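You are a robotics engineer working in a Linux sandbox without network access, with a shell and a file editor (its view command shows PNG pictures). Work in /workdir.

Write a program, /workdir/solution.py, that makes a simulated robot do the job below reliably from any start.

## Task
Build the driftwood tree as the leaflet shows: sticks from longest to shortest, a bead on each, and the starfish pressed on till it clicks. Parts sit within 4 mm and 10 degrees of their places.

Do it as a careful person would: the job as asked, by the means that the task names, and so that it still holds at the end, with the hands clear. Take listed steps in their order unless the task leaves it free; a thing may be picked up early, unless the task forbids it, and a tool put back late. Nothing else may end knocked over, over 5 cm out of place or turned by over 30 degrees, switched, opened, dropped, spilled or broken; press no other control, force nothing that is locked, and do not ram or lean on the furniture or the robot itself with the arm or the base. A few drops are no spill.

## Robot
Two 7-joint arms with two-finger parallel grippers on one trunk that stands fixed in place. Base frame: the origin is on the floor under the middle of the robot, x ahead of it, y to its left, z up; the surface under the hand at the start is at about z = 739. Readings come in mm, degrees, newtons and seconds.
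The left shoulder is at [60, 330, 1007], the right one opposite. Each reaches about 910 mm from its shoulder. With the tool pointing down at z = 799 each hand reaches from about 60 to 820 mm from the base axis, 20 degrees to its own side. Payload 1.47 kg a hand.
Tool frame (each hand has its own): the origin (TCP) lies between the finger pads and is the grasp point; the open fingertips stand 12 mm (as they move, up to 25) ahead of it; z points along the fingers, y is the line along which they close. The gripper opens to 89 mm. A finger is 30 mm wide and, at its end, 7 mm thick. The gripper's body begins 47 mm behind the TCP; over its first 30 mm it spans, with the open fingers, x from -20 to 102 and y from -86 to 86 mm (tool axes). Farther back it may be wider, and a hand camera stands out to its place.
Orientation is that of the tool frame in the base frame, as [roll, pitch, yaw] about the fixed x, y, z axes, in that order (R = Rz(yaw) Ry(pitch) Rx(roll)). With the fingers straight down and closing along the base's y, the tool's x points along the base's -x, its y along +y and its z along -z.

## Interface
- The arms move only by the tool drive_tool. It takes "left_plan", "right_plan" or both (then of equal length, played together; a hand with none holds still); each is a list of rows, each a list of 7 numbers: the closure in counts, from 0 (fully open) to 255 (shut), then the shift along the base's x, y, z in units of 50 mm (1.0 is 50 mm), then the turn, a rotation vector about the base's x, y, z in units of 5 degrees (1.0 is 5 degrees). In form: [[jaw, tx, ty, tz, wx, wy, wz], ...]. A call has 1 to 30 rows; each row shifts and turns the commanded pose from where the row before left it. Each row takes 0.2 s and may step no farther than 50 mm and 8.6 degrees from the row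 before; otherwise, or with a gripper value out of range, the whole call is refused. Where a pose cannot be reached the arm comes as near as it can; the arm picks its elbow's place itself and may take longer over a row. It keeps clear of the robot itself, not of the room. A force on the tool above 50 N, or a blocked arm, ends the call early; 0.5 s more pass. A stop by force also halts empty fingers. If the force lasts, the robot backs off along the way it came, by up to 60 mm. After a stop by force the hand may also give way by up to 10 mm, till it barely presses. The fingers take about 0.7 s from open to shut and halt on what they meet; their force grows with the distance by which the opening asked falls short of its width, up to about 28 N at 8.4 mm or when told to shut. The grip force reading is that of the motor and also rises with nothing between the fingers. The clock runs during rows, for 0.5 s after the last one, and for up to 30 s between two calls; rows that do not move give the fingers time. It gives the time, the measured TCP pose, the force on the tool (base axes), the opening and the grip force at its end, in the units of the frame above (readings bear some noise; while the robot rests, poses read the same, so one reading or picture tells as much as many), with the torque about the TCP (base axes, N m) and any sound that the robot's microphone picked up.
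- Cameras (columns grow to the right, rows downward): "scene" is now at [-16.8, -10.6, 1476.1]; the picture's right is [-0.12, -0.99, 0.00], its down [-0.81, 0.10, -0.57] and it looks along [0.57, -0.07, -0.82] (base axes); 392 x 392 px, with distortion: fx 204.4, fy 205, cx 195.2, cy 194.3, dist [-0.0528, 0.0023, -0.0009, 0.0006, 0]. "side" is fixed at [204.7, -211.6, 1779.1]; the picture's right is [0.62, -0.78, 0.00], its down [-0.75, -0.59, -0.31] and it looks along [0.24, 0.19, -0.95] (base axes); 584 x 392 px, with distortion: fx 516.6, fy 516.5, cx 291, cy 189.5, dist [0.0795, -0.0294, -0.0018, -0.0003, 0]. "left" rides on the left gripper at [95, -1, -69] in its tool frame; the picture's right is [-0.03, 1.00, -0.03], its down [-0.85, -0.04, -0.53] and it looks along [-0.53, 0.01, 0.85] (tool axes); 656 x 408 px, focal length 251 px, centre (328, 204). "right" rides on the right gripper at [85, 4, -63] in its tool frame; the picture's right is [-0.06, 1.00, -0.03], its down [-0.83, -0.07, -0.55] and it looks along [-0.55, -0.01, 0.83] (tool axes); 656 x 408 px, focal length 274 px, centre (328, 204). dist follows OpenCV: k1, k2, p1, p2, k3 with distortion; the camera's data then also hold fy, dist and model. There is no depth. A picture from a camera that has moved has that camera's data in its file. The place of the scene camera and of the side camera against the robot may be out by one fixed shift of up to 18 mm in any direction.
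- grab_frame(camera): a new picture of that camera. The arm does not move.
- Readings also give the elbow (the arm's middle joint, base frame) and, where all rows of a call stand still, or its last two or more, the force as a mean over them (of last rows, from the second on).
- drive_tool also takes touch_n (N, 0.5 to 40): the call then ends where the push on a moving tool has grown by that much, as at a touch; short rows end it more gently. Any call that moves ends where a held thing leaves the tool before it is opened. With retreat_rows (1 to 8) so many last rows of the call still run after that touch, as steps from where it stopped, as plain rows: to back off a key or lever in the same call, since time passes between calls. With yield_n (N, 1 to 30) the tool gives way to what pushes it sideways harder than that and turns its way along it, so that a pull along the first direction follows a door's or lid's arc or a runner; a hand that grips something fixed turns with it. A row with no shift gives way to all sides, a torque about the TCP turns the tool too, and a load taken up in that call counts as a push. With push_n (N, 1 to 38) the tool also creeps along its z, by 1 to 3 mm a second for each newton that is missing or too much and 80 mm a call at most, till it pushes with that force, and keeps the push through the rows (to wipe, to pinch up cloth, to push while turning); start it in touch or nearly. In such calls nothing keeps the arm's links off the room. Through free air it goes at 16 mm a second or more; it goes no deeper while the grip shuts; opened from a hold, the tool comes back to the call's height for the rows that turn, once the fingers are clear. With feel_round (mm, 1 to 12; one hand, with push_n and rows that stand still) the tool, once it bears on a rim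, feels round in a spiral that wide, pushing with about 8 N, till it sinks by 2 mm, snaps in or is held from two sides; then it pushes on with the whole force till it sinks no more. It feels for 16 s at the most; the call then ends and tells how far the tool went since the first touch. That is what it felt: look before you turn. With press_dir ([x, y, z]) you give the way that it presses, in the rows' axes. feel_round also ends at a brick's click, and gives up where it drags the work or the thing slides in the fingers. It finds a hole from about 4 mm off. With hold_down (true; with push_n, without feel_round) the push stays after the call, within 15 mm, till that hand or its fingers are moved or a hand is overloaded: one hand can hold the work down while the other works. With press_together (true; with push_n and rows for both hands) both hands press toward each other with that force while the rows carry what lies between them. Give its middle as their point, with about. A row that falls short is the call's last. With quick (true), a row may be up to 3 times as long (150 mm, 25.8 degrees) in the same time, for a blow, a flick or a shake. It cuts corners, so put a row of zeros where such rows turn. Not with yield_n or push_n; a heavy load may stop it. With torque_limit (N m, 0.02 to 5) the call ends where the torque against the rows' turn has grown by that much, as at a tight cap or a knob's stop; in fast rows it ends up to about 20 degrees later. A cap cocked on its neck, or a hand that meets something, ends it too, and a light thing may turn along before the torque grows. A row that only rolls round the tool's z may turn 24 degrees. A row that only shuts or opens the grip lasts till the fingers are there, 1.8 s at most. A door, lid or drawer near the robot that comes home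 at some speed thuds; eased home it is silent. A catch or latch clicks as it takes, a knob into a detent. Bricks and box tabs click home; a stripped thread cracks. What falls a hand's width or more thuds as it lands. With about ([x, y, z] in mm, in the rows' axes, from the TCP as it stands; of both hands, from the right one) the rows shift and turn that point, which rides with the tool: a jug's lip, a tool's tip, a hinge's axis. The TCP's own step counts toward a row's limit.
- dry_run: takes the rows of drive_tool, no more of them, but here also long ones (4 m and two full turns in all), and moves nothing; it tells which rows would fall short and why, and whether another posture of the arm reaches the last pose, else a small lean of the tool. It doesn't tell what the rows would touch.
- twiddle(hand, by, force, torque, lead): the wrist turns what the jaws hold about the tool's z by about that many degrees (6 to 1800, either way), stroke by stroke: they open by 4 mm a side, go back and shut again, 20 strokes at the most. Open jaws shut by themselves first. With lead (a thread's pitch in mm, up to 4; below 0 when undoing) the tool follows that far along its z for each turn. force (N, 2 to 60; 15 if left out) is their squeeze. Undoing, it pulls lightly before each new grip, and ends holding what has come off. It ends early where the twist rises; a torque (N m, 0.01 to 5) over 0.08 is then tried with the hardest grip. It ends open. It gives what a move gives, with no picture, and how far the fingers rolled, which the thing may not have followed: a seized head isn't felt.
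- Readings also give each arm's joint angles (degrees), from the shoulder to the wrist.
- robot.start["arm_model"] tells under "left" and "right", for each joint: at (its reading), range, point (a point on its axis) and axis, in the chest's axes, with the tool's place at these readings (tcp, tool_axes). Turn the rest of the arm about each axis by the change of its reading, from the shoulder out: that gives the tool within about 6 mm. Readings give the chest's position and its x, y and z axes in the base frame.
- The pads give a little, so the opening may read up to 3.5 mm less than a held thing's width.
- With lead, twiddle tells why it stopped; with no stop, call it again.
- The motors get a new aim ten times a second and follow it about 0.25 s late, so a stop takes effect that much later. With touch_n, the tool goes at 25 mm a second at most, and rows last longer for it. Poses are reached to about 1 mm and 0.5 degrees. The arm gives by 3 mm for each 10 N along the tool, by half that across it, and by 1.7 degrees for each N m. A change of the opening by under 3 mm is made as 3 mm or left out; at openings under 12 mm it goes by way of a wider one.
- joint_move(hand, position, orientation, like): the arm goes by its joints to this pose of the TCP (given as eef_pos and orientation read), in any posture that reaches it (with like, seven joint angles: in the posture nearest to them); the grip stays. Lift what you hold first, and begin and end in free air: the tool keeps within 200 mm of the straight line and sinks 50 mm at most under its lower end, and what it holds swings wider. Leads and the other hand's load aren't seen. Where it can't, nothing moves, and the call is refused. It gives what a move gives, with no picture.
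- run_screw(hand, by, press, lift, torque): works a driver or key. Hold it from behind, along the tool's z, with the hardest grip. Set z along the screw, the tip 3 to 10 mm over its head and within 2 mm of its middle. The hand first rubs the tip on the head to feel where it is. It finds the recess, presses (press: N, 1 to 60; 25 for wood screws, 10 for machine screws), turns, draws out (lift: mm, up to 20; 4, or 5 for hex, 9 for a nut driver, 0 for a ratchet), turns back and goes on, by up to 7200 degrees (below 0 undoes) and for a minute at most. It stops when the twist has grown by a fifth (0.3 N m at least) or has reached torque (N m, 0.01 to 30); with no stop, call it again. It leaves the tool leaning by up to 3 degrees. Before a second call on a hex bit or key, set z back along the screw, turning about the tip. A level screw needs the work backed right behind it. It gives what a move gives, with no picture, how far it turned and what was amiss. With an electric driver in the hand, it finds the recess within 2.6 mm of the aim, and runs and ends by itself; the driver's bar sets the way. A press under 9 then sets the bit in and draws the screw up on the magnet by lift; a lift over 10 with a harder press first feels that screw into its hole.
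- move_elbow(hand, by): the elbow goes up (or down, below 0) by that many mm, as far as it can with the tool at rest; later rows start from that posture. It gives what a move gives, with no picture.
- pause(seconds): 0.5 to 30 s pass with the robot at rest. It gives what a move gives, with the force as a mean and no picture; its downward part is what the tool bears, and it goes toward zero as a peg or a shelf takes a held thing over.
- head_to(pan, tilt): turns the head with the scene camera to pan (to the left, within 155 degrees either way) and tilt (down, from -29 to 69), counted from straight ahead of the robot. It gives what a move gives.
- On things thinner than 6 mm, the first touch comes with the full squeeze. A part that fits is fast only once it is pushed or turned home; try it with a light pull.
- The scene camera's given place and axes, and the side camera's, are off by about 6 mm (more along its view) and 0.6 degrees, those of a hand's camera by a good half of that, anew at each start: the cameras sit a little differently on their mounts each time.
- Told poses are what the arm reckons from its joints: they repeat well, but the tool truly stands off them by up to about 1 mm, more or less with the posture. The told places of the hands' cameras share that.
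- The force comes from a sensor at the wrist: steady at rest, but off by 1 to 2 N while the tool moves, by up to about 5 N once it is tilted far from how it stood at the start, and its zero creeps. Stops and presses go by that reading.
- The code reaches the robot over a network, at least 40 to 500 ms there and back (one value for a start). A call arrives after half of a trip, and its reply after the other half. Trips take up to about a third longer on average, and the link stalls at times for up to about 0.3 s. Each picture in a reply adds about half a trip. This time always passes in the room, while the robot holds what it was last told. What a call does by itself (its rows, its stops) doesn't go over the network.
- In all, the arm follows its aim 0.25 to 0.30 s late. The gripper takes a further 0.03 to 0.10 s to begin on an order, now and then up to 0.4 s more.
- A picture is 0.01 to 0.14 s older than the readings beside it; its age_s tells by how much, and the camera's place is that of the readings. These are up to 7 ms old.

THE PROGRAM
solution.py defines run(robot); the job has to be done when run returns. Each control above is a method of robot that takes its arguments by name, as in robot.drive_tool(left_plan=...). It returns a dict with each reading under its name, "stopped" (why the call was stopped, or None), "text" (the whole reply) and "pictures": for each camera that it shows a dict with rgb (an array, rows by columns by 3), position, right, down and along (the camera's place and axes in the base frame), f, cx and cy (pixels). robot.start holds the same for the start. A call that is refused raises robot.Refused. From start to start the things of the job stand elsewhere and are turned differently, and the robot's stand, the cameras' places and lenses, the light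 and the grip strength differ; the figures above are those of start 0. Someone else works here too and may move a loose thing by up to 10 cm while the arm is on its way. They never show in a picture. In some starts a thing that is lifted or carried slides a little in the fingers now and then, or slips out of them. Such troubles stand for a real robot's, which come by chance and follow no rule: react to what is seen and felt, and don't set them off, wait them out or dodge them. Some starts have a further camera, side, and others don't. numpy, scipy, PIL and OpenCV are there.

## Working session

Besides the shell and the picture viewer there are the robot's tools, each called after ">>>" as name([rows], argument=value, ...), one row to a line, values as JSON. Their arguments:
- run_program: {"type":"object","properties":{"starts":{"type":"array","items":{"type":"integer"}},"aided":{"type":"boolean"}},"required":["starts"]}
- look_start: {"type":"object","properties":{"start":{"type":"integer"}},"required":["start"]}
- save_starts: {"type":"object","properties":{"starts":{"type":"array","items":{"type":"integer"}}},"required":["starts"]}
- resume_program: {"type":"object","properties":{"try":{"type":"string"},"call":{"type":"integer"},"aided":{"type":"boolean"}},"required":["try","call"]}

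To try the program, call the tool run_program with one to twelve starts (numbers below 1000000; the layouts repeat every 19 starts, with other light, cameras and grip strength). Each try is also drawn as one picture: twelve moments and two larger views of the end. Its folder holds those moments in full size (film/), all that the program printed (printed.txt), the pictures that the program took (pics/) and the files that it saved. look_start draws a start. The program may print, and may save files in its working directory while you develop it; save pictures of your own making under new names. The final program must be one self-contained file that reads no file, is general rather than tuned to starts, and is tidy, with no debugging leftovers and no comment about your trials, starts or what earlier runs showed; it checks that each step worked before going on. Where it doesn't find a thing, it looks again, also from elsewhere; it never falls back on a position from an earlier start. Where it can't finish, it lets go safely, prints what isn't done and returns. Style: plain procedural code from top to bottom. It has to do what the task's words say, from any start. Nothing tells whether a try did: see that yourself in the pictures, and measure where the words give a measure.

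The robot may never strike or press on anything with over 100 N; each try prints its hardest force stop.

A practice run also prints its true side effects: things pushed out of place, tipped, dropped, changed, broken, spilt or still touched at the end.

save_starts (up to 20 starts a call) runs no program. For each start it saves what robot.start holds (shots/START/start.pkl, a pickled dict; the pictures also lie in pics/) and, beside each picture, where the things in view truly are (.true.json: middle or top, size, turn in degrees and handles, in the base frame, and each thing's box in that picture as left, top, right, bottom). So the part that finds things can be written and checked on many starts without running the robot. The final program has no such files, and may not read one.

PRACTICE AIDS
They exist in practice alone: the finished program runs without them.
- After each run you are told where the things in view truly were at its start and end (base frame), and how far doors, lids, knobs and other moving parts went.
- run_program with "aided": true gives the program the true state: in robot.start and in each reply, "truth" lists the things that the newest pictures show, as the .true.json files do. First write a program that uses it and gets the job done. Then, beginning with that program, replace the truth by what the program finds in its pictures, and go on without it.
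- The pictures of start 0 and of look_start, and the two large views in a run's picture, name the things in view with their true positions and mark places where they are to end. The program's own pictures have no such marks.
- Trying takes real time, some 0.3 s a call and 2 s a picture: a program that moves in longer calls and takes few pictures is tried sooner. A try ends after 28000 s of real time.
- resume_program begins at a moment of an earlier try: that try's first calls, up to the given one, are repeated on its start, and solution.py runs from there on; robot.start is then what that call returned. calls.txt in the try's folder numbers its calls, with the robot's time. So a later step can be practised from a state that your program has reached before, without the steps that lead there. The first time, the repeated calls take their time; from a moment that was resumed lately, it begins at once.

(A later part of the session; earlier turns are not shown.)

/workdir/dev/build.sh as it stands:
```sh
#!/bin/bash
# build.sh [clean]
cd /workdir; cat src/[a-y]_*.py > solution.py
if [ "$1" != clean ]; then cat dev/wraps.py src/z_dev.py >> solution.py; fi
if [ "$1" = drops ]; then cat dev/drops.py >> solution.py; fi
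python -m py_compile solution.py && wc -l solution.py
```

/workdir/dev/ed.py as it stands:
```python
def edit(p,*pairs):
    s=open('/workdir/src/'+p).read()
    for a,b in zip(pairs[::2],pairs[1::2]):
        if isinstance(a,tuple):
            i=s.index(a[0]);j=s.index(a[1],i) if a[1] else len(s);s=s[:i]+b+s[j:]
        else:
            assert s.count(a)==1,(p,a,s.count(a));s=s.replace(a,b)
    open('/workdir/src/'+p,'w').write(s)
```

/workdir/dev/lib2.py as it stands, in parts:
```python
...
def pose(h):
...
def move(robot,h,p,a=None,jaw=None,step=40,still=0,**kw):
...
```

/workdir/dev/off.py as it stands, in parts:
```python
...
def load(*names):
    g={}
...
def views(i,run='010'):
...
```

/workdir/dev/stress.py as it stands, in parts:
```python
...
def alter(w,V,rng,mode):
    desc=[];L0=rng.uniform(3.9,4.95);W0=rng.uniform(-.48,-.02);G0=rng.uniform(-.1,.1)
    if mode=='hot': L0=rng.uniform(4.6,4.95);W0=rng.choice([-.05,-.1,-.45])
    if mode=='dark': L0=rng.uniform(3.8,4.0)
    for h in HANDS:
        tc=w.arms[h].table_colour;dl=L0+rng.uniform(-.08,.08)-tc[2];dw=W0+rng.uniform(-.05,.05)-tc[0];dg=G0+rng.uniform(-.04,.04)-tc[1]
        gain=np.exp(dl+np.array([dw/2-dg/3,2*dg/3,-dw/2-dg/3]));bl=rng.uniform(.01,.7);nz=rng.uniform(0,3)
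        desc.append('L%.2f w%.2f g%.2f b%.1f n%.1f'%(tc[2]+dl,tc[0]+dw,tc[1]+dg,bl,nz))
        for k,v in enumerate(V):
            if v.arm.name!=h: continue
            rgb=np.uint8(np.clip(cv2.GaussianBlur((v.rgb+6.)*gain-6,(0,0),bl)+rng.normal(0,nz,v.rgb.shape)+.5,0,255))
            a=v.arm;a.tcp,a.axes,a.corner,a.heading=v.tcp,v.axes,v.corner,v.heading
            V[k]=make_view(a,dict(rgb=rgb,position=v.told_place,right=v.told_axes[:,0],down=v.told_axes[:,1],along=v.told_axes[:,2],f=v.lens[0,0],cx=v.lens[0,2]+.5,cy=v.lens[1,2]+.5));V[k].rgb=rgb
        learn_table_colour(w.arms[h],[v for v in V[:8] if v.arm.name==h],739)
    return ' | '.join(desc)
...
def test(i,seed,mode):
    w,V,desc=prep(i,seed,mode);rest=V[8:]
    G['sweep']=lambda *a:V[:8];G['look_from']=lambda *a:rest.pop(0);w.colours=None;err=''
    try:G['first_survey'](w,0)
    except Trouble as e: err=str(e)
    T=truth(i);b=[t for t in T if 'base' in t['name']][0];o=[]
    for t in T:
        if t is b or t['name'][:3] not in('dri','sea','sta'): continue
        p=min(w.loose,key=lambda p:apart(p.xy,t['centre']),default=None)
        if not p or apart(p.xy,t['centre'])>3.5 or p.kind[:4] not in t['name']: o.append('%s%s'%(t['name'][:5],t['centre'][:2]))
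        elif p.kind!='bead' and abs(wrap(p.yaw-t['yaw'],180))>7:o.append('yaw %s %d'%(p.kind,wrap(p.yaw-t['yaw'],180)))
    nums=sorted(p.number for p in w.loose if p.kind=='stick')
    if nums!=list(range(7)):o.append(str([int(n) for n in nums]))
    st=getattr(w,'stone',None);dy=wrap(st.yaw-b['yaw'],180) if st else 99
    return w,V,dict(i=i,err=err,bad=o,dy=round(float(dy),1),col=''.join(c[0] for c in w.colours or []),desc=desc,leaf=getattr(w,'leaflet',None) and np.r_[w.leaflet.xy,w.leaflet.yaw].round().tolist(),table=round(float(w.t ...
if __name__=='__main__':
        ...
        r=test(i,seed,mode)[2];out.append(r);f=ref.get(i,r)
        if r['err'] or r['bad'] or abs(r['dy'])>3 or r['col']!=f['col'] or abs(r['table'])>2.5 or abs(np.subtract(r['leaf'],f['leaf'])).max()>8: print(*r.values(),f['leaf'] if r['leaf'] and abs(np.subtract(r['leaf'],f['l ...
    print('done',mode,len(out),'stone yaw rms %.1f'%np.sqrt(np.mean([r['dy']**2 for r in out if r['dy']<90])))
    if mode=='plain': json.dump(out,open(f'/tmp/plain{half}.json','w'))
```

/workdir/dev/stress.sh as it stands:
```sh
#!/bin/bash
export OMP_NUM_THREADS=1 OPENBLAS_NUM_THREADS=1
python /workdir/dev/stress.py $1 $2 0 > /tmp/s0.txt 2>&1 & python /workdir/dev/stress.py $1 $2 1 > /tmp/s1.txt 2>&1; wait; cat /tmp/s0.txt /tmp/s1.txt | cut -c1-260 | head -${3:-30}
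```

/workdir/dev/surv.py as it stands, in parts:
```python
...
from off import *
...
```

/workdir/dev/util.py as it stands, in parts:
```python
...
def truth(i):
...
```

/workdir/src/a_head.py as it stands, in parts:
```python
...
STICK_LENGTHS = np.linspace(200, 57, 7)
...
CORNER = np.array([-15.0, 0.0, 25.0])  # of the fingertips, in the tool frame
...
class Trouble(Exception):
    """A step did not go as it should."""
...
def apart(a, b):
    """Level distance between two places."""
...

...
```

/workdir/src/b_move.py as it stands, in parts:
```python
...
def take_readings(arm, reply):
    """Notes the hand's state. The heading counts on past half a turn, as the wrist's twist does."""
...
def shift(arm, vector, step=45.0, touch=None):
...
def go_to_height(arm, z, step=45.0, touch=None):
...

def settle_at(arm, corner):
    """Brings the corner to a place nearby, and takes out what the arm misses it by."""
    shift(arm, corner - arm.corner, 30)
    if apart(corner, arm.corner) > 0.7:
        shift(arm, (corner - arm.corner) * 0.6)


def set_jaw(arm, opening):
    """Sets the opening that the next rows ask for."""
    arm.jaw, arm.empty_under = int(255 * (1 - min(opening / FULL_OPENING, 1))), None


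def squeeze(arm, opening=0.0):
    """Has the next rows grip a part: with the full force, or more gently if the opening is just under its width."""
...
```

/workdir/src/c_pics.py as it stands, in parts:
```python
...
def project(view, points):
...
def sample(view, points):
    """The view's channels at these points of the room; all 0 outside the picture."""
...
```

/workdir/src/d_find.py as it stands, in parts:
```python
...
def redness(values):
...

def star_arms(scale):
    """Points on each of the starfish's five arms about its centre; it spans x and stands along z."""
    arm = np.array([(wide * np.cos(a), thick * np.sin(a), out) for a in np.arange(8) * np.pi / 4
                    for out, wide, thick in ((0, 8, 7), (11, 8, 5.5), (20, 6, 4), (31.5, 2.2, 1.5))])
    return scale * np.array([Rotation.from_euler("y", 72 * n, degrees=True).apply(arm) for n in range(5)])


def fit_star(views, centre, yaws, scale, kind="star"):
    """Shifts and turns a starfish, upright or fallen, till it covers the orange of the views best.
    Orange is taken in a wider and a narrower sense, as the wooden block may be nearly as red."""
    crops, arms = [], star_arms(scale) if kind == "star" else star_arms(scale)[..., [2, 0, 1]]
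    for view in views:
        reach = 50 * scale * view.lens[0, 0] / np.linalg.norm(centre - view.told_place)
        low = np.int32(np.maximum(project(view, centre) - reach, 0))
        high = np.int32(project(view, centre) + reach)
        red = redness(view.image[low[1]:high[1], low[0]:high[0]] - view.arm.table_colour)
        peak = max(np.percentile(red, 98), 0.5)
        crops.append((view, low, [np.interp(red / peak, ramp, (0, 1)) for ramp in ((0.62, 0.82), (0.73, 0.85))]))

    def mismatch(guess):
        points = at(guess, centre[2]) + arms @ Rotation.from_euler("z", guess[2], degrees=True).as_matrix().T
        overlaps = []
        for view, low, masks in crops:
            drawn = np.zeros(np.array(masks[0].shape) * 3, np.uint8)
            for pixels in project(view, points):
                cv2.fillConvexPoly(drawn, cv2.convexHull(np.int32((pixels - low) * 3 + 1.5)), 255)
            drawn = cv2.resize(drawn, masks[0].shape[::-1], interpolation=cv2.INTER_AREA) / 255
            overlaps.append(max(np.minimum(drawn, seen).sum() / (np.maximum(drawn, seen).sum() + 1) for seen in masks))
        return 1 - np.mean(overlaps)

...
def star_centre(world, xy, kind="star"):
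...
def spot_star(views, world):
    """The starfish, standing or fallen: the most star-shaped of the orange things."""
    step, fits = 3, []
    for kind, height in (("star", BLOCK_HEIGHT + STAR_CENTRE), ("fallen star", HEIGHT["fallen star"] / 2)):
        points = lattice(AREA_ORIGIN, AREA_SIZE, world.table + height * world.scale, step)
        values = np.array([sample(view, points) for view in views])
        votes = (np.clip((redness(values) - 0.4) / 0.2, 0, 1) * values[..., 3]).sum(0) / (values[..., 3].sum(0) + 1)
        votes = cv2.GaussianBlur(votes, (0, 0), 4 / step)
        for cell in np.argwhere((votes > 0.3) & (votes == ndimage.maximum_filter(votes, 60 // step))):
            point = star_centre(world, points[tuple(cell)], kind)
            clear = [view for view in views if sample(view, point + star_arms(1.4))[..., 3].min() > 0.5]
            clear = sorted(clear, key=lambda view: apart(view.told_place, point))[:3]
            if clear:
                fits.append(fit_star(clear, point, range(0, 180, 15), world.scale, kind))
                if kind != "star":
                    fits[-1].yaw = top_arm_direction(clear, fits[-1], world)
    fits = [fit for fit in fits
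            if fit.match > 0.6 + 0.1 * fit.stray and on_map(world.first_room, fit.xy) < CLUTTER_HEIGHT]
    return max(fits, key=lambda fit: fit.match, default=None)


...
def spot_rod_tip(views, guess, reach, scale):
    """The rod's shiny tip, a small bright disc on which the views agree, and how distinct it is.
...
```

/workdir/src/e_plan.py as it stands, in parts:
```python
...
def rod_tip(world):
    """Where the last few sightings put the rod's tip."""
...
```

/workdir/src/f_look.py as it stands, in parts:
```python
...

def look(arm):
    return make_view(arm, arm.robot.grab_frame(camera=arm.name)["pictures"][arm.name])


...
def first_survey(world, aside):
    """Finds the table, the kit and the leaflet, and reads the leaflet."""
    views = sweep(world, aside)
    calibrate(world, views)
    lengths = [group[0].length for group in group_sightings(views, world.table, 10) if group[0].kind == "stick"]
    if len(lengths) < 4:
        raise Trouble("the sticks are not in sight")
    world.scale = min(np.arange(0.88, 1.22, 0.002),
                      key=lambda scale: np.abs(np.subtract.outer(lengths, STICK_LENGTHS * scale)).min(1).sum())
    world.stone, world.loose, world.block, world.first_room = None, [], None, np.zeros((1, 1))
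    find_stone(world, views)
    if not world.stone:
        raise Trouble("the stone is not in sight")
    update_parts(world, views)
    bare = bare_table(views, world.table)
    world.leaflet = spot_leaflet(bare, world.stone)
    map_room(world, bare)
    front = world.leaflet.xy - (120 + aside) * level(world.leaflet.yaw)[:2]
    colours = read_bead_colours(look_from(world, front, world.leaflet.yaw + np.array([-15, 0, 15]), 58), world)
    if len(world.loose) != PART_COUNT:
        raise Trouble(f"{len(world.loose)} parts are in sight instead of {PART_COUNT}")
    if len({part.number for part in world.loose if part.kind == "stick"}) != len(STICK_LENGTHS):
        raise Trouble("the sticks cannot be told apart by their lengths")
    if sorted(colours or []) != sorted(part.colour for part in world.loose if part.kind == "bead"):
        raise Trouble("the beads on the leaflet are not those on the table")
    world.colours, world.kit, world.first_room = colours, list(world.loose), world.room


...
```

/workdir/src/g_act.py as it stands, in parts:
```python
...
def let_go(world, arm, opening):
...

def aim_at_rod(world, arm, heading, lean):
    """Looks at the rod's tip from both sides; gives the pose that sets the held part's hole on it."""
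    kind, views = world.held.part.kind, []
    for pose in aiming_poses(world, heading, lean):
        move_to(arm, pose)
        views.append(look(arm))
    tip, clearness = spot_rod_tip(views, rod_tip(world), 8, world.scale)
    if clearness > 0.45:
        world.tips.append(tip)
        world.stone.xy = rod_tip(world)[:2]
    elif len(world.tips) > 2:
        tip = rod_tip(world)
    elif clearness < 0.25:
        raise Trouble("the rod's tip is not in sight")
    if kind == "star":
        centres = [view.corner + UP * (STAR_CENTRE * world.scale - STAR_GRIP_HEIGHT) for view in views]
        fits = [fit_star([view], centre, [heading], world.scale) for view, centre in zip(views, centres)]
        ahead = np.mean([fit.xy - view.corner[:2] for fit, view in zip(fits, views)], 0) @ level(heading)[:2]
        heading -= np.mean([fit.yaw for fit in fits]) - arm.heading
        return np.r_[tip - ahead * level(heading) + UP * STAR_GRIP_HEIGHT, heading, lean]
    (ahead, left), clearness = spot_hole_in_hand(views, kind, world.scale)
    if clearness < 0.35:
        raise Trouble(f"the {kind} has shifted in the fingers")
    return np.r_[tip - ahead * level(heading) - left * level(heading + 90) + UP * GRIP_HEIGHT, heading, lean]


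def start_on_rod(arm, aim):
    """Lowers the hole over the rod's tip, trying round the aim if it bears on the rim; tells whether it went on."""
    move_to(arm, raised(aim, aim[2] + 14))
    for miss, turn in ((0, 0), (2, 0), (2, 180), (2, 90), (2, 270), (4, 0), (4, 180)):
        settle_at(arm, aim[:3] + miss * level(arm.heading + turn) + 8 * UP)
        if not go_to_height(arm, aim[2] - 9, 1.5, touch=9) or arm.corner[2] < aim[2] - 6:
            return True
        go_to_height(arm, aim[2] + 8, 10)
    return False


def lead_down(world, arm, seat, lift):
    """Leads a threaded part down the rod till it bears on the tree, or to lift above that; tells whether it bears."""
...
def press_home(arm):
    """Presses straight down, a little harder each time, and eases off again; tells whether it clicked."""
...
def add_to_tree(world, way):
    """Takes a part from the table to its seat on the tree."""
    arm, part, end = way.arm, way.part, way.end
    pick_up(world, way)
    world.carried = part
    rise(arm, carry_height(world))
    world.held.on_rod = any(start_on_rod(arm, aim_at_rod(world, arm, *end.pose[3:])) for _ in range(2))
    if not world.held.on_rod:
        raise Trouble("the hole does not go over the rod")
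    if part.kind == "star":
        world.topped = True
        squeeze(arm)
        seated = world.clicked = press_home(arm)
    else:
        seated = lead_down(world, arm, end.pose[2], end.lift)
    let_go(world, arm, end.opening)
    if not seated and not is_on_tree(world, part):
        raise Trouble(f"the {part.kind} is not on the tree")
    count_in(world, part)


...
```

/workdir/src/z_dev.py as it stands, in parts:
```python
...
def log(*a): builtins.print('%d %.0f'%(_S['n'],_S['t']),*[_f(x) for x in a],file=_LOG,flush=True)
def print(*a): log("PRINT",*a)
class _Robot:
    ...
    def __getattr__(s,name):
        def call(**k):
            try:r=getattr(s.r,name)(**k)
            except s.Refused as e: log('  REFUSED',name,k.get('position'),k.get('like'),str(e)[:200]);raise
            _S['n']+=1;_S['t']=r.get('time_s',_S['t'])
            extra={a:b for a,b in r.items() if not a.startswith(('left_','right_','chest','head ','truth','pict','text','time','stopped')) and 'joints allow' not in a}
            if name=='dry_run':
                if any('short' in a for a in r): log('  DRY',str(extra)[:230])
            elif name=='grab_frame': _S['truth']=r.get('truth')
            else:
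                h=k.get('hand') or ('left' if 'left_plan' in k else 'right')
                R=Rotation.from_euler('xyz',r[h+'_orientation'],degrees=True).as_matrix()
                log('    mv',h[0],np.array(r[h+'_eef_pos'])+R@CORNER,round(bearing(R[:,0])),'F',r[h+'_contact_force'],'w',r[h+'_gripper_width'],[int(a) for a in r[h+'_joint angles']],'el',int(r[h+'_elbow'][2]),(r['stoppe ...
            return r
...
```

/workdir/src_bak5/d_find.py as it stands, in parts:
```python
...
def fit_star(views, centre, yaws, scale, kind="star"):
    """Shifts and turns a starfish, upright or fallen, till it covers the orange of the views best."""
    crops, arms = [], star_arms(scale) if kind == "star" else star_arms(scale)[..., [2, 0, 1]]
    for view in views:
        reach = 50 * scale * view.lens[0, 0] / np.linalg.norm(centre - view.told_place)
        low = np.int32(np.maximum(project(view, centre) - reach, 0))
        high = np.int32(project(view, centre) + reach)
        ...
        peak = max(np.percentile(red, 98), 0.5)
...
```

View /tmp/a.png

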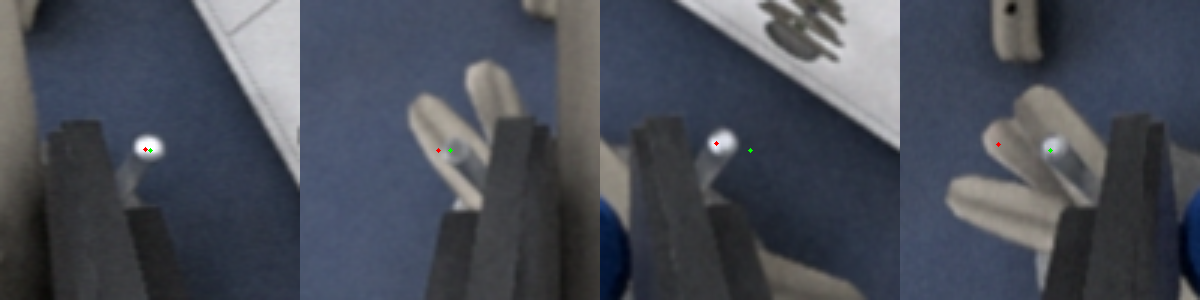

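```bash
cd /workdir && python - <<'EOF'
import sys;sys.path.insert(0,'/workdir/dev')
from off import *
for d in sorted(glob.glob('runs/044_*'))+sorted(glob.glob('runs/031_*'))[:4]:
    M=pickle.load(open(d+'/views.pkl','rb'));w=pickle.load(open(d+'/world.pkl','rb'))
    F=sorted(glob.glob(d+'/pics/*_[lr]*t.json'),key=lambda f:int(f.split('/')[-1].split('_')[0]))[-len(M):];o=[]
    for m,f in zip(M,F):
        p=json.load(open(f));o.append((round(float(np.linalg.norm(p['position']-m['tcp']-m['axes']@w.arms[m['hand']].eye)),1),m['n'],m['by'][:5],p.get('age_s')))
    print(d[14:],len(o),np.percentile([x[0] for x in o],[50,80,90]),sorted(o)[-4:])
print(p.keys())
EOF
grep -e "^23[7-9] " -e "^24[0-4] " runs/044_start1090/log.txt | grep " mv " | cut -c1-150; grep -e "^23[7-9] " -e "^24[0-2] " runs/044_start1090/calls.txt
```

```text
1023 61 [0.5 0.7 1. ] [(1.1, 132, 'aim_a', 0.036), (1.3, 11, 'look_', 0.04), (1.4, 399, 'aim_a', 0.016), (2.4, 83, 'aim_a', 0.031)]
1024 63 [0.4 0.6 0.8] [(1.0, 58, 'aim_a', 0.043), (1.0, 82, 'aim_a', 0.035), (1.0, 144, 'aim_a', 0.034), (1.2, 250, 'check', 0.046)]
1043 83 [0.5  0.8  1.28] [(1.8, 436, 'check', 0.023), (1.8, 496, 'aim_a', 0.017), (2.4, 415, 'check', 0.015), (2.5, 461, 'check', 0.035)]
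1049 61 [0.5 0.7 1.2] [(1.3, 14, 'look_', 0.092), (1.3, 248, 'check', 0.09), (1.3, 446, 'aim_a', 0.086), (2.8, 387, 'check', 0.095)]
1075 65 [0.6  0.92 1.22] [(1.4, 295, 'aim_a', 0.052), (1.5, 133, 'aim_a', 0.039), (2.1, 169, 'check', 0.045), (2.9, 222, 'aim_a', 0.051)]
1078 61 [0.6 0.8 1.1] [(1.5, 446, 'aim_a', 0.041), (1.8, 153, 'aim_a', 0.021), (2.1, 370, 'aim_a', 0.027), (2.3, 444, 'aim_a', 0.026)]
1083 65 [0.5 0.9 1. ] [(1.1, 369, 'check', 0.089), (1.2, 452, 'aim_a', 0.106), (2.2, 430, 'aim_a', 0.108), (2.5, 404, 'aim_a', 0.116)]
1090 72 [0.5  0.6  0.79] [(0.9, 391, 'aim_a', 0.093), (1.0, 98, 'check', 0.092), (1.1, 7, 'look_', 0.1), (1.4, 239, 'aim_a', 0.106)]
1108 63 [0.4  0.7  0.98] [(1.0, 391, 'check', 0.025), (1.1, 199, 'aim_a', 0.028), (1.4, 306, 'check', 0.041), (1.7, 316, 'aim_a', 0.042)]
1116 63 [0.5 0.8 1. ] [(1.2, 239, 'check', 0.041), (1.2, 398, 'aim_a', 0.045), (1.2, 476, 'aim_a', 0.027), (1.6, 223, 'aim_a', 0.032)]
15 81 [0.5 0.9 1.2] [(1.4, 158, 'check', 0.126), (1.4, 423, 'check', 0.121), (1.5, 265, 'aim_a', 0.098), (1.5, 595, 'check', 0.105)]
21 57 [0.5  0.8  1.36] [(1.8, 385, 'check', 0.026), (2.0, 107, 'aim_a', 0.027), (3.7, 186, 'aim_a', 0.014), (4.3, 184, 'aim_a', 0.03)]
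30 65 [0.5  0.72 0.9 ] [(1.4, 217, 'aim_a', 0.026), (1.5, 385, 'aim_a', 0.043), (1.6, 49, 'check', 0.021), (2.2, 152, 'aim_a', 0.027)]
31 66 [0.4 0.5 0.6] [(0.7, 362, 'check', 0.039), (0.9, 398, 'aim_a', 0.031), (1.0, 135, 'aim_a', 0.054), (1.6, 137, 'aim_a', 0.054)]
dict_keys(['position', 'right', 'down', 'along', 'f', 'cx', 'cy', 'age_s'])
237 383     mv r [377.7, 224.1, 1012.3] 60 F (0.3 1.5 -1.0) w 22.1 (72 5 -15 129 -16 -12 15) el 1294  
238 384     mv r [489.2, 110.8, 1004.4] 45 F (0.0 1.0 -0.5) w 22.1 (76 2 -30 134 -2 -14 3) el 1298  
240 386     mv r [545.8, 55.5, 1001.3] 45 F (0.7 0.9 -1.0) w 22.1 (34 7 -9 123 -70 -19 58) el 1291  
242 387     mv r [527.0, 106.6, 996.5] 45 F (0.3 1.1 -1.6) w 22.1 (55 8 -21 126 -43 -15 39) el 1289  
243 389     mv r [530.0, 105.3, 989.6] 45 F (0.3 1.1 -0.9) w 22.1 (57 9 -23 126 -41 -16 37) el 1288  
244 390     mv r [529.5, 106.3, 990.7] 45 F (0.3 1.0 -1.4) w 22.1 (57 9 -23 126 -41 -16 37) el 1288  
237 382.9 s drive_tool
238 384.5 s drive_tool
239 384.5 s grab_frame
240 385.8 s drive_tool
241 385.8 s grab_frame
242 387.2 s drive_tool
```

```bash
cd /workdir && python - <<'EOF'
import sys; sys.path.insert(0,'/workdir/dev')
from ed import edit
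edit('b_move.py',
('''def settle_at(''','''def set_jaw'''),
'''def come_to_rest(arm):
    """Waits till the arm has caught up with its last move."""
    for _ in range(4):
        before = arm.corner
        take_readings(arm, arm.robot.pause(seconds=0.5))
        if np.linalg.norm(arm.corner - before) < 1.5:
            break


def settle_at(arm, corner):
    """Brings the corner to a place nearby, and takes out what the arm misses it by."""
    come_to_rest(arm)
    shift(arm, corner - arm.corner, 30)
    come_to_rest(arm)
    if apart(corner, arm.corner) > 0.7:
        shift(arm, (corner - arm.corner) * 0.6)


''')
edit('f_look.py',
'''def look(arm):
''','''def look(arm):
    come_to_rest(arm)
''')
edit('g_act.py',
'''def aim_at_rod(''',
'''def sight_rod_tip(world, views):
    """Where the rod's tip is: as these views show it, unless earlier sightings speak against them."""
    known, last, well_known = rod_tip(world), world.tips[-1], len(world.tips) > 2
    tip, clearness = spot_rod_tip(views, known, 8, world.scale)
    if clearness > 0.45:
        world.tips.append(tip)
        world.stone.xy = rod_tip(world)[:2]
    if well_known and (clearness <= 0.45 or np.linalg.norm(tip - [known, last], axis=1).min() > 3):
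        return known
    if clearness < 0.25:
        raise Trouble("the rod's tip is not in sight")
    return tip


def aim_at_rod(''',
('''    tip, clearness = spot_rod_tip(views, rod_tip(world), 8''','''    if kind == "star":
        centres'''),
'''    tip = sight_rod_tip(world, views)
''',
'''        if not go_to_height(arm, aim[2] - 9, 1.5, touch=9) or arm.corner[2] < aim[2] - 6:
''',
'''        go_to_height(arm, aim[2] - 9, 1.5, touch=9)
        if arm.corner[2] < aim[2] - 6:
''',
('''    world.held.on_rod = any(''','''    if not seated and not is_on_tree'''),
'''    if not any(start_on_rod(arm, aim_at_rod(world, arm, *end.pose[3:])) for _ in range(2)):
        raise Trouble("the hole does not go over the rod")
    world.held.on_rod = True
    if part.kind == "star":
        world.topped = True
        squeeze(arm)
        seated = world.clicked = press_home(arm)
    else:
        seated = lead_down(world, arm, end.pose[2], end.lift)
        if arm.corner[2] > max(rod_tip(world)[2] - 4, end.pose[2] + end.lift + 9):
            world.held.on_rod = False
            raise Trouble(f"the {part.kind} rests on the rod's tip")
    let_go(world, arm, end.opening)
''')
s=open('src/z_dev.py').read()
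s=s.replace("""            elif name=='grab_frame': _S['truth']=r.get('truth')
""","""            elif name=='grab_frame': _S['truth']=r.get('truth')
            elif name=='pause': h=_S['h'];log('    rest',np.array(r[h+'_eef_pos'])+Rotation.from_euler('xyz',r[h+'_orientation'],degrees=True).as_matrix()@CORNER,r.get('heard') or '')
""").replace("""                h=k.get('hand') or""","""                h=_S['h']=k.get('hand') or""")
open('src/z_dev.py','w').write(s)
EOF
python - <<'EOF'
import json,os
R=json.load(open('/workdir/dev/surveys.json'))
for d in os.listdir('/workdir/runs'):
    if d[:3]=='044':R[d.split('start')[1]]=d
json.dump(R,open('/workdir/dev/surveys.json','w'))
EOF
cat > /tmp/t.py <<'EOF'
import sys;sys.path.insert(0,'/workdir/dev')
from stress import *
out={}
for i in (1043,1090,1075,1024,1108,1078,1049):
    w,V,r=test(i,0,'plain')
    t=[t for t in truth(i) if 'star' in t['name']][0];c=star_centre(w,np.array(t['centre'][:2]))
    clear=sorted([v for v in V[:9] if sample(v,c+star_arms(1.4))[...,3].min()>.5],key=lambda v:apart(v.told_place,c))[:3]
    if i==1043:
        fs=G['fit_star']
        def f2(*a):
            r=fs(*a);print(r.kind,a[1].round(),r.xy.round(),round(r.yaw),round(r.match,2));return r
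        G['fit_star']=f2;G['spot_star'](V[:9],w);G['fit_star']=fs
    out[i]=(clear,c,t,w.scale)
pickle.dump(out,open(f'/tmp/star2.pkl','wb'))
EOF
python /tmp/t.py; cat > /tmp/t3.py <<'EOF'
import sys;sys.path.insert(0,'/workdir/dev')
from stress import *
D=pickle.load(open('/tmp/star2.pkl','rb'))
rows=[]
for i in (1043,1090,1075,1078):
    vs,c,t,s=D[i];row=[]
    for v in vs[:2]:
        u=np.int32(project(v,c));x=cv2.warpAffine(v.image,np.float32([[1,0,40-u[0]],[0,1,40-u[1]]]),(80,80))
        lr=x[...,2]+x[...,0]/2-x[...,1]/3;lb=lr-x[...,0];lg=x[...,2]+2*x[...,1]/3
        rgb=np.exp(np.dstack([lb,lg,lr]))-6;x=x-v.arm.table_colour
        g=lambda a:np.dstack([a]*3)
        row+=[rgb,g(x[...,0]*110),g(128+x[...,1]*300),g(redness(x)*250)]
    rows.append(np.hstack(row))
cv2.imwrite('/tmp/a.png',cv2.resize(np.uint8(np.clip(np.vstack(rows),0,255)),None,fx=2,fy=2))
EOF
python /tmp/t3.py
```

```text
star [ 486. -115.  805.] [ 482. -113.] 103 0.53
star [510. 416. 805.] [503. 433.] 113 0.29
star [693. 533. 805.] [702. 538.] 189 0.43
star [696. -16. 805.] [705. -20.] 77 0.21
star [708. 257. 805.] [708. 258.] 164 0.25
fallen star [ 480. -112.  755.] [ 476. -114.] 42 0.42
fallen star [516. 449. 755.] [522. 456.] 132 0.39
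fallen star [705. 569. 755.] [707. 574.] 54 0.42
```

View /tmp/a.png

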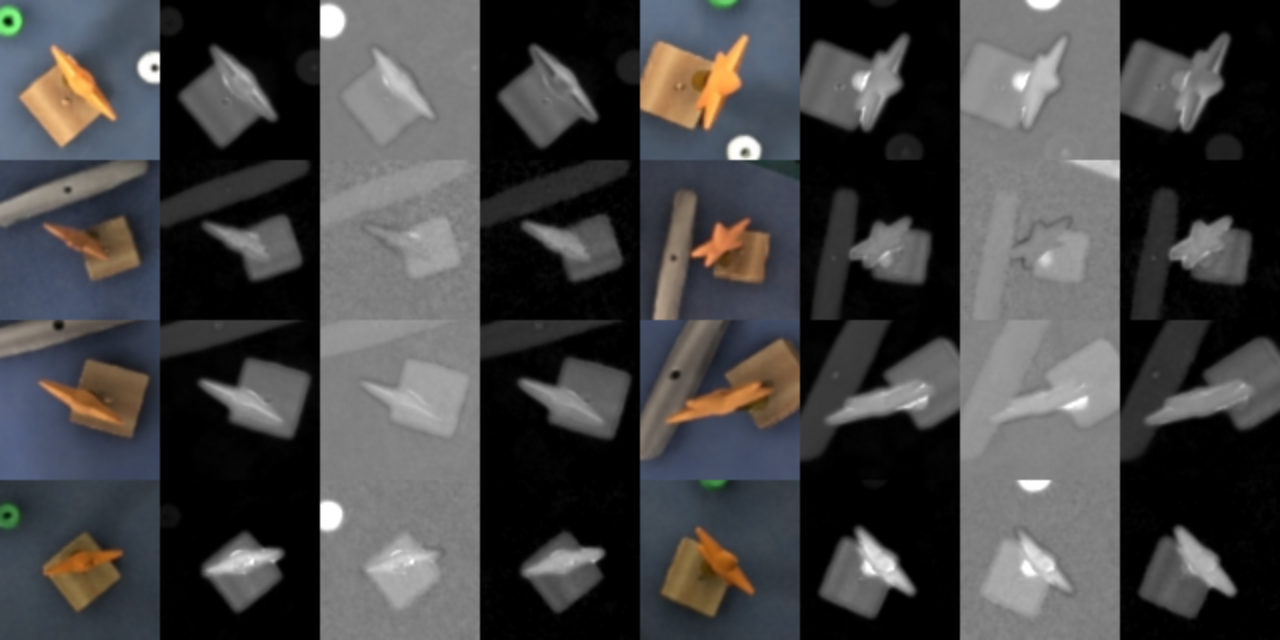

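```bash
cd /workdir && python - <<'EOF'
import sys; sys.path.insert(0,'/workdir/dev')
from ed import edit
edit('d_find.py',
'''def star_arms(''',
'''def orange_masks(values):
    """Where samples show the starfish, by several measures, as its hue varies and the wooden block's is near to it."""
    shares = [tint / max(np.percentile(tint, 98), least) for tint, least in ((redness(values), 0.45), (values[..., 0], 1))]
    return [np.interp(share, ramp, (0, 1)) for share in shares for ramp in ((0.6, 0.78), (0.73, 0.85))]


def star_arms(''',
'''    """Shifts and turns a starfish, upright or fallen, till it covers the orange of the views best.
    Orange is taken in a wider and a narrower sense, as the wooden block may be nearly as red."""''',
'''    """Shifts and turns a starfish, upright or fallen, till it covers the orange of the views best."""''',
("""        red = redness(view.image""","""
    def mismatch"""),
"""        crops.append((view, low, orange_masks(view.image[low[1]:high[1], low[0]:high[0]] - view.arm.table_colour)))
""",
"""    shares = [tint / max(np.percentile(tint, 98), least) for tint, least in ((redness(values), 0.45), (values[..., 0], 1))]
""",
"""    shares = [tint / max(np.percentile(tint, 98), 1) for tint in (redness(values) / 0.45, values[..., 0])]
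""",
"""        votes = (np.clip((redness(values) - 0.4) / 0.2, 0, 1) * values[..., 3]).sum(0) / (values[..., 3].sum(0) + 1)
""",
"""        orange = np.interp(np.maximum(redness(values), 0.4 * values[..., 0]), (0.33, 0.6), (0, 1))
        votes = (orange * values[..., 3]).sum(0) / (values[..., 3].sum(0) + 1)
""")
s=open('dev/stress.py').read()
s=s.replace("""    try:G['first_survey'](w,0)
""","""    fits=[];G['fit_star']=lambda *a:(fits.append(fit_star(*a)),fits[-1])[1]
    try:G['first_survey'](w,0)
""").replace("""    st=getattr(""","""    sc=[t for t in T if 'star' in t['name']][0]['centre'];ok=lambda f:f.kind=='star' and apart(f.xy,sc)<6
    sm=[round(float(max([f.match for f in fits if ok(f)==k],default=0)),2) for k in(True,False)]
    st=getattr(""").replace("dict(i=i,err=err,","dict(i=i,sm=sm,err=err,").replace("or abs(r['table'])>2.5","or abs(r['table'])>4.5").replace("""if r['dy']<90])))""","""if r['dy']<90])),'star low',sorted((r['sm'][0],r['i']) for r in out)[:3],'false high',sorted((r['sm'][1],r['i']) for r in out)[-3:])""")
open('dev/stress.py','w').write(s)
EOF
dev/stress.sh 0 plain; dev/stress.sh 1 hot
```

```text
1090 [0.75, 0.47]  ['drift[487.0, 344.0]'] 0.5 gwbgwbg  [668.0, 91.0, 3.0] -0.9 
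done plain 26 stone yaw rms 0.9 star low [(0.73, 22), (0.75, 1090), (0.76, 110)] false high [(0.61, 6), (0.61, 30), (0.62, 106)]
103 [0.81, 0.55]  ['sea g[734.0, -63.0]'] 1.4 gbwgbwg  [643.0, 200.0, 6.0] 1.3 
107 [0.79, 0.54] the beads on the leaflet are not those on the table [] -0.0   [719.0, -62.0, -6.0] 0.5 
done plain 25 stone yaw rms 0.8 star low [(0.69, 1043), (0.75, 7), (0.75, 36)] false high [(0.6, 21), (0.61, 15), (0.61, 1075)]
8 [0.41, 0.56] 14 parts are in sight instead of 15 ['starf[500.0, -91.0]'] -0.1  L4.77 w-0.06 g0.07 b0.5 n0.3 | L4.76 w-0.13 g0.00 b0.6 n3.0 [644.0, 201.0, 6.0] 2.8 
18 [0.35, 0.55] 14 parts are in sight instead of 15 ['starf[553.0, -181.0]'] 0.2  L4.83 w-0.06 g-0.07 b0.5 n1.9 | L4.75 w-0.07 g-0.06 b0.5 n0.6 [669.0, 65.0, -2.0] -1.3 
20 [0.51, 0.4] 14 parts are in sight instead of 15 ['starf[538.0, -243.0]'] 0.3  L4.93 w-0.08 g0.05 b0.1 n0.6 | L4.94 w-0.05 g0.03 b0.5 n2.0 [652.0, 27.0, 3.0] -0.1 
22 [0.56, 0.42] 14 parts are in sight instead of 15 ['starf[519.0, -195.0]'] 0.7  L4.80 w-0.09 g-0.05 b0.1 n0.5 | L4.79 w-0.15 g-0.05 b0.6 n0.9 [616.0, 103.0, 4.0] 2.3 
102 [0.54, 0.45] 14 parts are in sight instead of 15 ['starf[577.0, -114.0]'] 0.6  L4.81 w-0.10 g-0.11 b0.1 n2.8 | L4.80 w-0.10 g-0.08 b0.4 n1.0 [668.0, 87.0, 3.0] 0.1 
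108 [0.0, 0.56] 14 parts are in sight instead of 15 ['starf[514.0, -312.0]'] 1.1  L4.94 w-0.07 g0.07 b0.3 n0.6 | L4.87 w-0.06 g0.09 b0.6 n1.5 [686.0, -68.0, -3.0] 1.3 
110 [0.0, 0.6] 14 parts are in sight instead of 15 ['starf[644.0, -283.0]'] 0.7  L4.78 w-0.12 g0.07 b0.3 n1.9 | L4.80 w-0.13 g0.05 b0.2 n0.8 [626.0, 5.0, 3.0] 3.2 
1024 [0.36, 0.49] 14 parts are in sight instead of 15 ['starf[482.0, -110.0]'] -0.3  L4.71 w-0.01 g-0.08 b0.5 n0.8 | L4.76 w-0.09 g-0.10 b0.2 n2.5 [685.0, 105.0, -1.0] 0.2 
1116 [0.57, 0.49] 14 parts are in sight instead of 15 ['starf[450.0, -100.0]'] 0.1  L4.91 w-0.08 g0.01 b0.3 n1.0 | L4.94 w-0.11 g0.03 b0.4 n1.9 [677.0, 49.0, 1.0] 1.1 
done hot 26 stone yaw rms 0.9 star low [(0.0, 108), (0.0, 110), (0.35, 18)] false high [(0.6, 110), (0.61, 30), (0.62, 106)]
3 [0.38, 0.47] 14 parts are in sight instead of 15 ['starf[519.0, -195.0]'] 1.8  L4.85 w-0.05 g-0.00 b0.4 n0.7 | L4.92 w-0.08 g0.00 b0.4 n0.7 [614.0, 103.0, 4.0] 0.5 
9 [0.6, 0.5] 14 parts are in sight instead of 15 ['starf[483.0, -133.0]'] -0.5  L4.82 w-0.01 g-0.00 b0.1 n0.9 | L4.73 w-0.01 g-0.04 b0.4 n1.3 [657.0, 114.0, 2.0] 0.4 
11 [0.61, 0.59] 14 parts are in sight instead of 15 ['drift[464.0, 20.0]', '[0, 1, 2, 3, 4, 6]'] 0.5  L4.80 w-0.09 g0.00 b0.5 n1.2 | L4.88 w-0.11 g0.01 b0.4 n2.3 [751.0, 57.0, -5.0] 0.8 
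15 [0.0, 0.62]  ['starf[644.0, -283.0]', '[0, 1, 2, 3, 4, 5, 6, 6]'] -1.2 gwbgwbg L4.98 w-0.03 g0.05 b0.7 n1.7 | L4.91 w-0.06 g0.04 b0.4 n2.9 [627.0, 6.0, 4.0] 0.7 
36 [0.56, 0.46] 14 parts are in sight instead of 15 ['starf[482.0, -110.0]'] 0.6  L4.84 w-0.04 g-0.03 b0.6 n0.5 | L4.86 w-0.09 g-0.03 b0.3 n2.1 [685.0, 106.0, -1.0] -0.0 
103 [0.61, 0.56]  ['sea g[734.0, -63.0]'] 1.3 gbwgbwg L4.84 w-0.06 g-0.06 b0.1 n2.1 | L4.84 w-0.07 g-0.03 b0.7 n2.1 [643.0, 199.0, 6.0] 1.3 
107 [0.75, 0.54] the beads on the leaflet are not those on the table [] 0.1  L4.73 w-0.04 g0.05 b0.1 n1.6 | L4.80 w-0.09 g0.02 b0.3 n1.4 [720.0, -62.0, -7.0] 0.4 
1043 [0.58, 0.46] 14 parts are in sight instead of 15 ['starf[482.0, -110.0]'] 0.3  L4.87 w-0.42 g0.08 b0.1 n3.0 | L4.89 w-0.46 g0.07 b0.1 n0.3 [683.0, 105.0, -1.0] 0.4 
1108 [0.0, 0.57] 13 parts are in sight instead of 15 ['drift[388.0, 280.0]', 'starf[577.0, -250.0]', '[1, 2, 3, 4, 5, 6]'] 0.3  L4.98 w-0.11 g-0.02 b0.0 n2.3 | L4.94 w-0.12 g-0.00 b0.7 n2.9 [657.0, -4.0, -6.0] 1.3 
done hot 25 stone yaw rms 0.9 star low [(0.0, 15), (0.0, 1108), (0.38, 3)] false high [(0.6, 21), (0.61, 1075), (0.62, 15)]
```

```bash
cd /workdir && python - <<'EOF'
import sys; sys.path.insert(0,'/workdir/dev')
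from ed import edit
edit('f_look.py',
'''    if len({part.number for part in world.loose if part.kind == "stick"}) != len(STICK_LENGTHS):''',
'''    if sorted(part.number for part in world.loose if part.kind == "stick") != list(range(len(STICK_LENGTHS))):''')
EOF
cat > /tmp/t.py <<'EOF'
import sys;sys.path.insert(0,'/workdir/dev')
from stress import *
import os
if sys.argv[1]=='0': print('tilted',[(i,t['name'],t['tilt']) for i in map(int,os.listdir('shots')) for t in truth(i) if t['name'][:3] in('dri','sea','sta') and t['tilt']>3])
for i in (6,30,106,21,15,1075,110,103,108,1108)[int(sys.argv[1])::2]:
    w,V,r=test(i,0,'plain');F=[]
    G['fit_star']=lambda *a:(F.append(fit_star(*a)),setattr(F[-1],'n',len(a[0])),F[-1])[2];G['spot_star'](V[:9],w)
    print(i,[(f.kind[0],f.xy.round().tolist(),round(float(f.match),2),f.n) for f in F if f.match>.5])
EOF
export OMP_NUM_THREADS=1 OPENBLAS_NUM_THREADS=1; python /tmp/t.py 0 & python /tmp/t.py 1; wait
```

```text
tilted []
6 [('s', [578.0, -250.0], 0.8, 3), ('f', [722.0, 454.0], 0.61, 2)]
106 [('s', [592.0, -189.0], 0.83, 3), ('f', [635.0, 489.0], 0.61, 3), ('f', [824.0, 543.0], 0.62, 2)]
15 [('s', [643.0, -281.0], 0.81, 3), ('f', [526.0, 437.0], 0.61, 3)]
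110 [('s', [643.0, -282.0], 0.76, 3), ('f', [527.0, 433.0], 0.6, 3)]
108 [('s', [515.0, -311.0], 0.83, 3), ('f', [527.0, -307.0], 0.5, 3)]
30 [('s', [594.0, -187.0], 0.77, 3), ('s', [804.0, 521.0], 0.58, 1), ('f', [597.0, -199.0], 0.53, 3), ('f', [638.0, 489.0], 0.61, 3), ('f', [821.0, 545.0], 0.61, 1)]
21 [('s', [534.0, -92.0], 0.83, 3), ('s', [629.0, 554.0], 0.53, 2), ('f', [530.0, 419.0], 0.6, 3), ('f', [635.0, 586.0], 0.57, 2)]
1075 [('s', [594.0, -191.0], 0.8, 3), ('s', [804.0, 523.0], 0.57, 1), ('f', [640.0, 491.0], 0.61, 3), ('f', [821.0, 547.0], 0.6, 1)]
103 [('s', [500.0, -91.0], 0.81, 3), ('f', [495.0, -87.0], 0.55, 3)]
1108 [('s', [578.0, -249.0], 0.77, 3), ('f', [721.0, 456.0], 0.57, 3)]
```

```bash
cd /workdir && sed -i 's/L0=rng.uniform(3.9,4.95)/L0=rng.uniform(3.9,4.55)/' dev/stress.py && dev/stress.sh 2 any | grep -v "^107"; dev/stress.sh 3 dark | grep -v "^107"; dev/build.sh
```

```text
37 [0.78, 0.61]  [] 3.1 gbwgbwg L4.49 w-0.10 g0.04 b0.1 n3.0 | L4.51 w-0.17 g-0.02 b0.3 n2.9 [667.0, 67.0, -2.0] 2.1 
1090 [0.74, 0.5]  ['drift[487.0, 344.0]'] 0.6 gwbgwbg L4.44 w-0.17 g0.04 b0.2 n3.0 | L4.40 w-0.18 g0.05 b0.0 n1.3 [668.0, 91.0, 3.0] -0.9 
done any 26 stone yaw rms 1.0 star low [(0.64, 1024), (0.72, 22), (0.74, 1090)] false high [(0.61, 30), (0.61, 37), (0.61, 106)]
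done any 25 stone yaw rms 0.9 star low [(0.7, 1043), (0.74, 7), (0.74, 36)] false high [(0.6, 21), (0.61, 15), (0.61, 1075)]
37 [0.77, 0.61]  [] 3.2 gbwgbwg L3.86 w-0.18 g0.02 b0.4 n0.5 | L3.91 w-0.16 g0.06 b0.4 n1.1 [667.0, 67.0, -3.0] 2.0 
done dark 26 stone yaw rms 1.0 star low [(0.73, 35), (0.74, 22), (0.75, 110)] false high [(0.61, 30), (0.61, 37), (0.61, 106)]
103 [0.81, 0.55]  ['sea g[734.0, -63.0]'] 2.2 gbwgbwg L3.88 w-0.11 g-0.04 b0.6 n1.0 | L4.00 w-0.14 g-0.03 b0.2 n2.5 [643.0, 200.0, 6.0] 1.1 
done dark 25 stone yaw rms 1.0 star low [(0.7, 1043), (0.72, 101), (0.73, 1108)] false high [(0.6, 15), (0.6, 21), (0.6, 1075)]
1650 solution.py
```

>>> run_program(starts=[107,1090], aided=true)

```text
start 107: the program ran to its end; ended at 909 s after 595 calls; force stops 0; side effects: none; picture: runs/045_start107/film.png
truly, at the start (base frame, mm): stone tree base middle [524.0, -56.0, 862.0], turned -115.0 degrees; driftwood stick middle [559.0, 148.0, 741.0], turned -104.0 degrees; sea glass bead middle [606.0, -149.0, 739.0], turned 140.0 degrees; driftwood stick middle [419.0, 186.0, 741.0], turned 36.0 degrees; sea glass bead middle [391.0, 55.0, 739.0], turned 141.0 degrees; driftwood stick middle [666.0, 90.0, 741.0], turned 64.0 degrees; sea glass bead middle [489.0, 111.0, 739.0], turned -141.0 degrees; driftwood stick middle [613.0, -225.0, 741.0], turned -147.0 degrees; sea glass bead middle [333.0, -158.0, 739.0], turned 49.0 degrees; driftwood stick middle [402.0, -287.0, 741.0], turned -168.0 degrees; sea glass bead middle [355.0, -46.0, 739.0], turned -71.0 degrees; driftwood stick middle [796.0, 214.0, 741.0], turned 24.0 degrees; sea glass bead middle [649.0, -81.0, 739.0], turned 13.0 degrees; driftwood stick middle [383.0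, 7.0, 741.0], turned -168.0 degrees; sea glass bead middle [416.0, -101.0, 739.0], turned 101.0 degrees; starfish topper middle [463.0, -188.0, 784.0], turned 38.0 degrees
truly, at the end (base frame, mm): stone tree base middle [524.0, -56.0, 862.0], turned -115.0 degrees; driftwood stick middle [525.0, -55.0, 781.0], turned -115.0 degrees; sea glass bead middle [524.0, -56.0, 969.0], turned 79.0 degrees; driftwood stick middle [524.0, -56.0, 810.0], turned 89.0 degrees; sea glass bead middle [524.0, -56.0, 911.0], turned 96.0 degrees; driftwood stick middle [524.0, -56.0, 839.0], turned -134.0 degrees; sea glass bead middle [524.0, -55.0, 853.0], turned 177.0 degrees; driftwood stick middle [524.0, -56.0, 868.0], turned -102.0 degrees; sea glass bead middle [524.0, -55.0, 882.0], turned 81.0 degrees; driftwood stick middle [524.0, -56.0, 896.0], turned -137.0 degrees; sea glass bead middle [524.0, -56.0, 824.0], turned -32.0 degrees; driftwood stick middle [524.0, -56.0, 925.0], turned -99.0 degrees; sea glass bead middle [524.0, -55.0, 940.0], turned -31.0 degrees; driftwood stick middle [524.0, -56.0, 954.0], turned -115.0 degrees; sea glass bead middle [524.0, -56.0, 796.0], turned 99.0 degrees; starfish topper middle [524.0, -56.0, 1014.0], turned 65.0 degrees

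start 1090: the program ran to its end; ended at 898 s after 613 calls; force stops 0; side effects: none; picture: runs/045_start1090/film.png
truly, at the start (base frame, mm): stone tree base middle [535.0, 101.0, 852.0], turned -86.0 degrees; driftwood stick middle [487.0, 344.0, 739.0], turned -95.0 degrees; sea glass bead middle [426.0, -37.0, 737.0], turned -58.0 degrees; driftwood stick middle [372.0, 331.0, 739.0], turned -7.0 degrees; sea glass bead middle [312.0, 191.0, 737.0], turned -20.0 degrees; driftwood stick middle [622.0, -96.0, 739.0], turned 106.0 degrees; sea glass bead middle [378.0, 224.0, 737.0], turned -94.0 degrees; driftwood stick middle [649.0, 369.0, 739.0], turned 164.0 degrees; sea glass bead middle [373.0, -82.0, 737.0], turned -108.0 degrees; driftwood stick middle [423.0, 70.0, 739.0], turned 118.0 degrees; sea glass bead middle [410.0, -123.0, 737.0], turned -52.0 degrees; driftwood stick middle [356.0, -16.0, 739.0], turned -12.0 degrees; sea glass bead middle [484.0, -115.0, 737.0], turned -56.0 degrees; driftwood stick middle [572.0, 255.0, 739.0], turned -128.0 degrees; sea glass bead middle [372.0, -146.0, 737.0], turned -9.0 degrees; starfish topper middle [577.0, -114.0, 779.0], turned -121.0 degrees
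truly, at the end (base frame, mm): stone tree base middle [535.0, 101.0, 852.0], turned -86.0 degrees; driftwood stick middle [536.0, 101.0, 776.0], turned 95.0 degrees; sea glass bead middle [535.0, 101.0, 790.0], turned -103.0 degrees; driftwood stick middle [535.0, 102.0, 803.0], turned -60.0 degrees; sea glass bead middle [535.0, 102.0, 817.0], turned -50.0 degrees; driftwood stick middle [535.0, 101.0, 830.0], turned 76.0 degrees; sea glass bead middle [535.0, 102.0, 844.0], turned -109.0 degrees; driftwood stick middle [535.0, 102.0, 857.0], turned 109.0 degrees; sea glass bead middle [535.0, 102.0, 870.0], turned -78.0 degrees; driftwood stick middle [536.0, 102.0, 884.0], turned 73.0 degrees; sea glass bead middle [535.0, 102.0, 897.0], turned -4.0 degrees; driftwood stick middle [535.0, 102.0, 911.0], turned -69.0 degrees; sea glass bead middle [535.0, 102.0, 925.0], turned -40.0 degrees; driftwood stick middle [536.0, 101.0, 938.0], turned -85.0 degrees; sea glass bead middle [535.0, 102.0, 952.0], turned 18.0 degrees; starfish topper middle [535.0, 101.0, 994.0], turned -86.0 degrees
```

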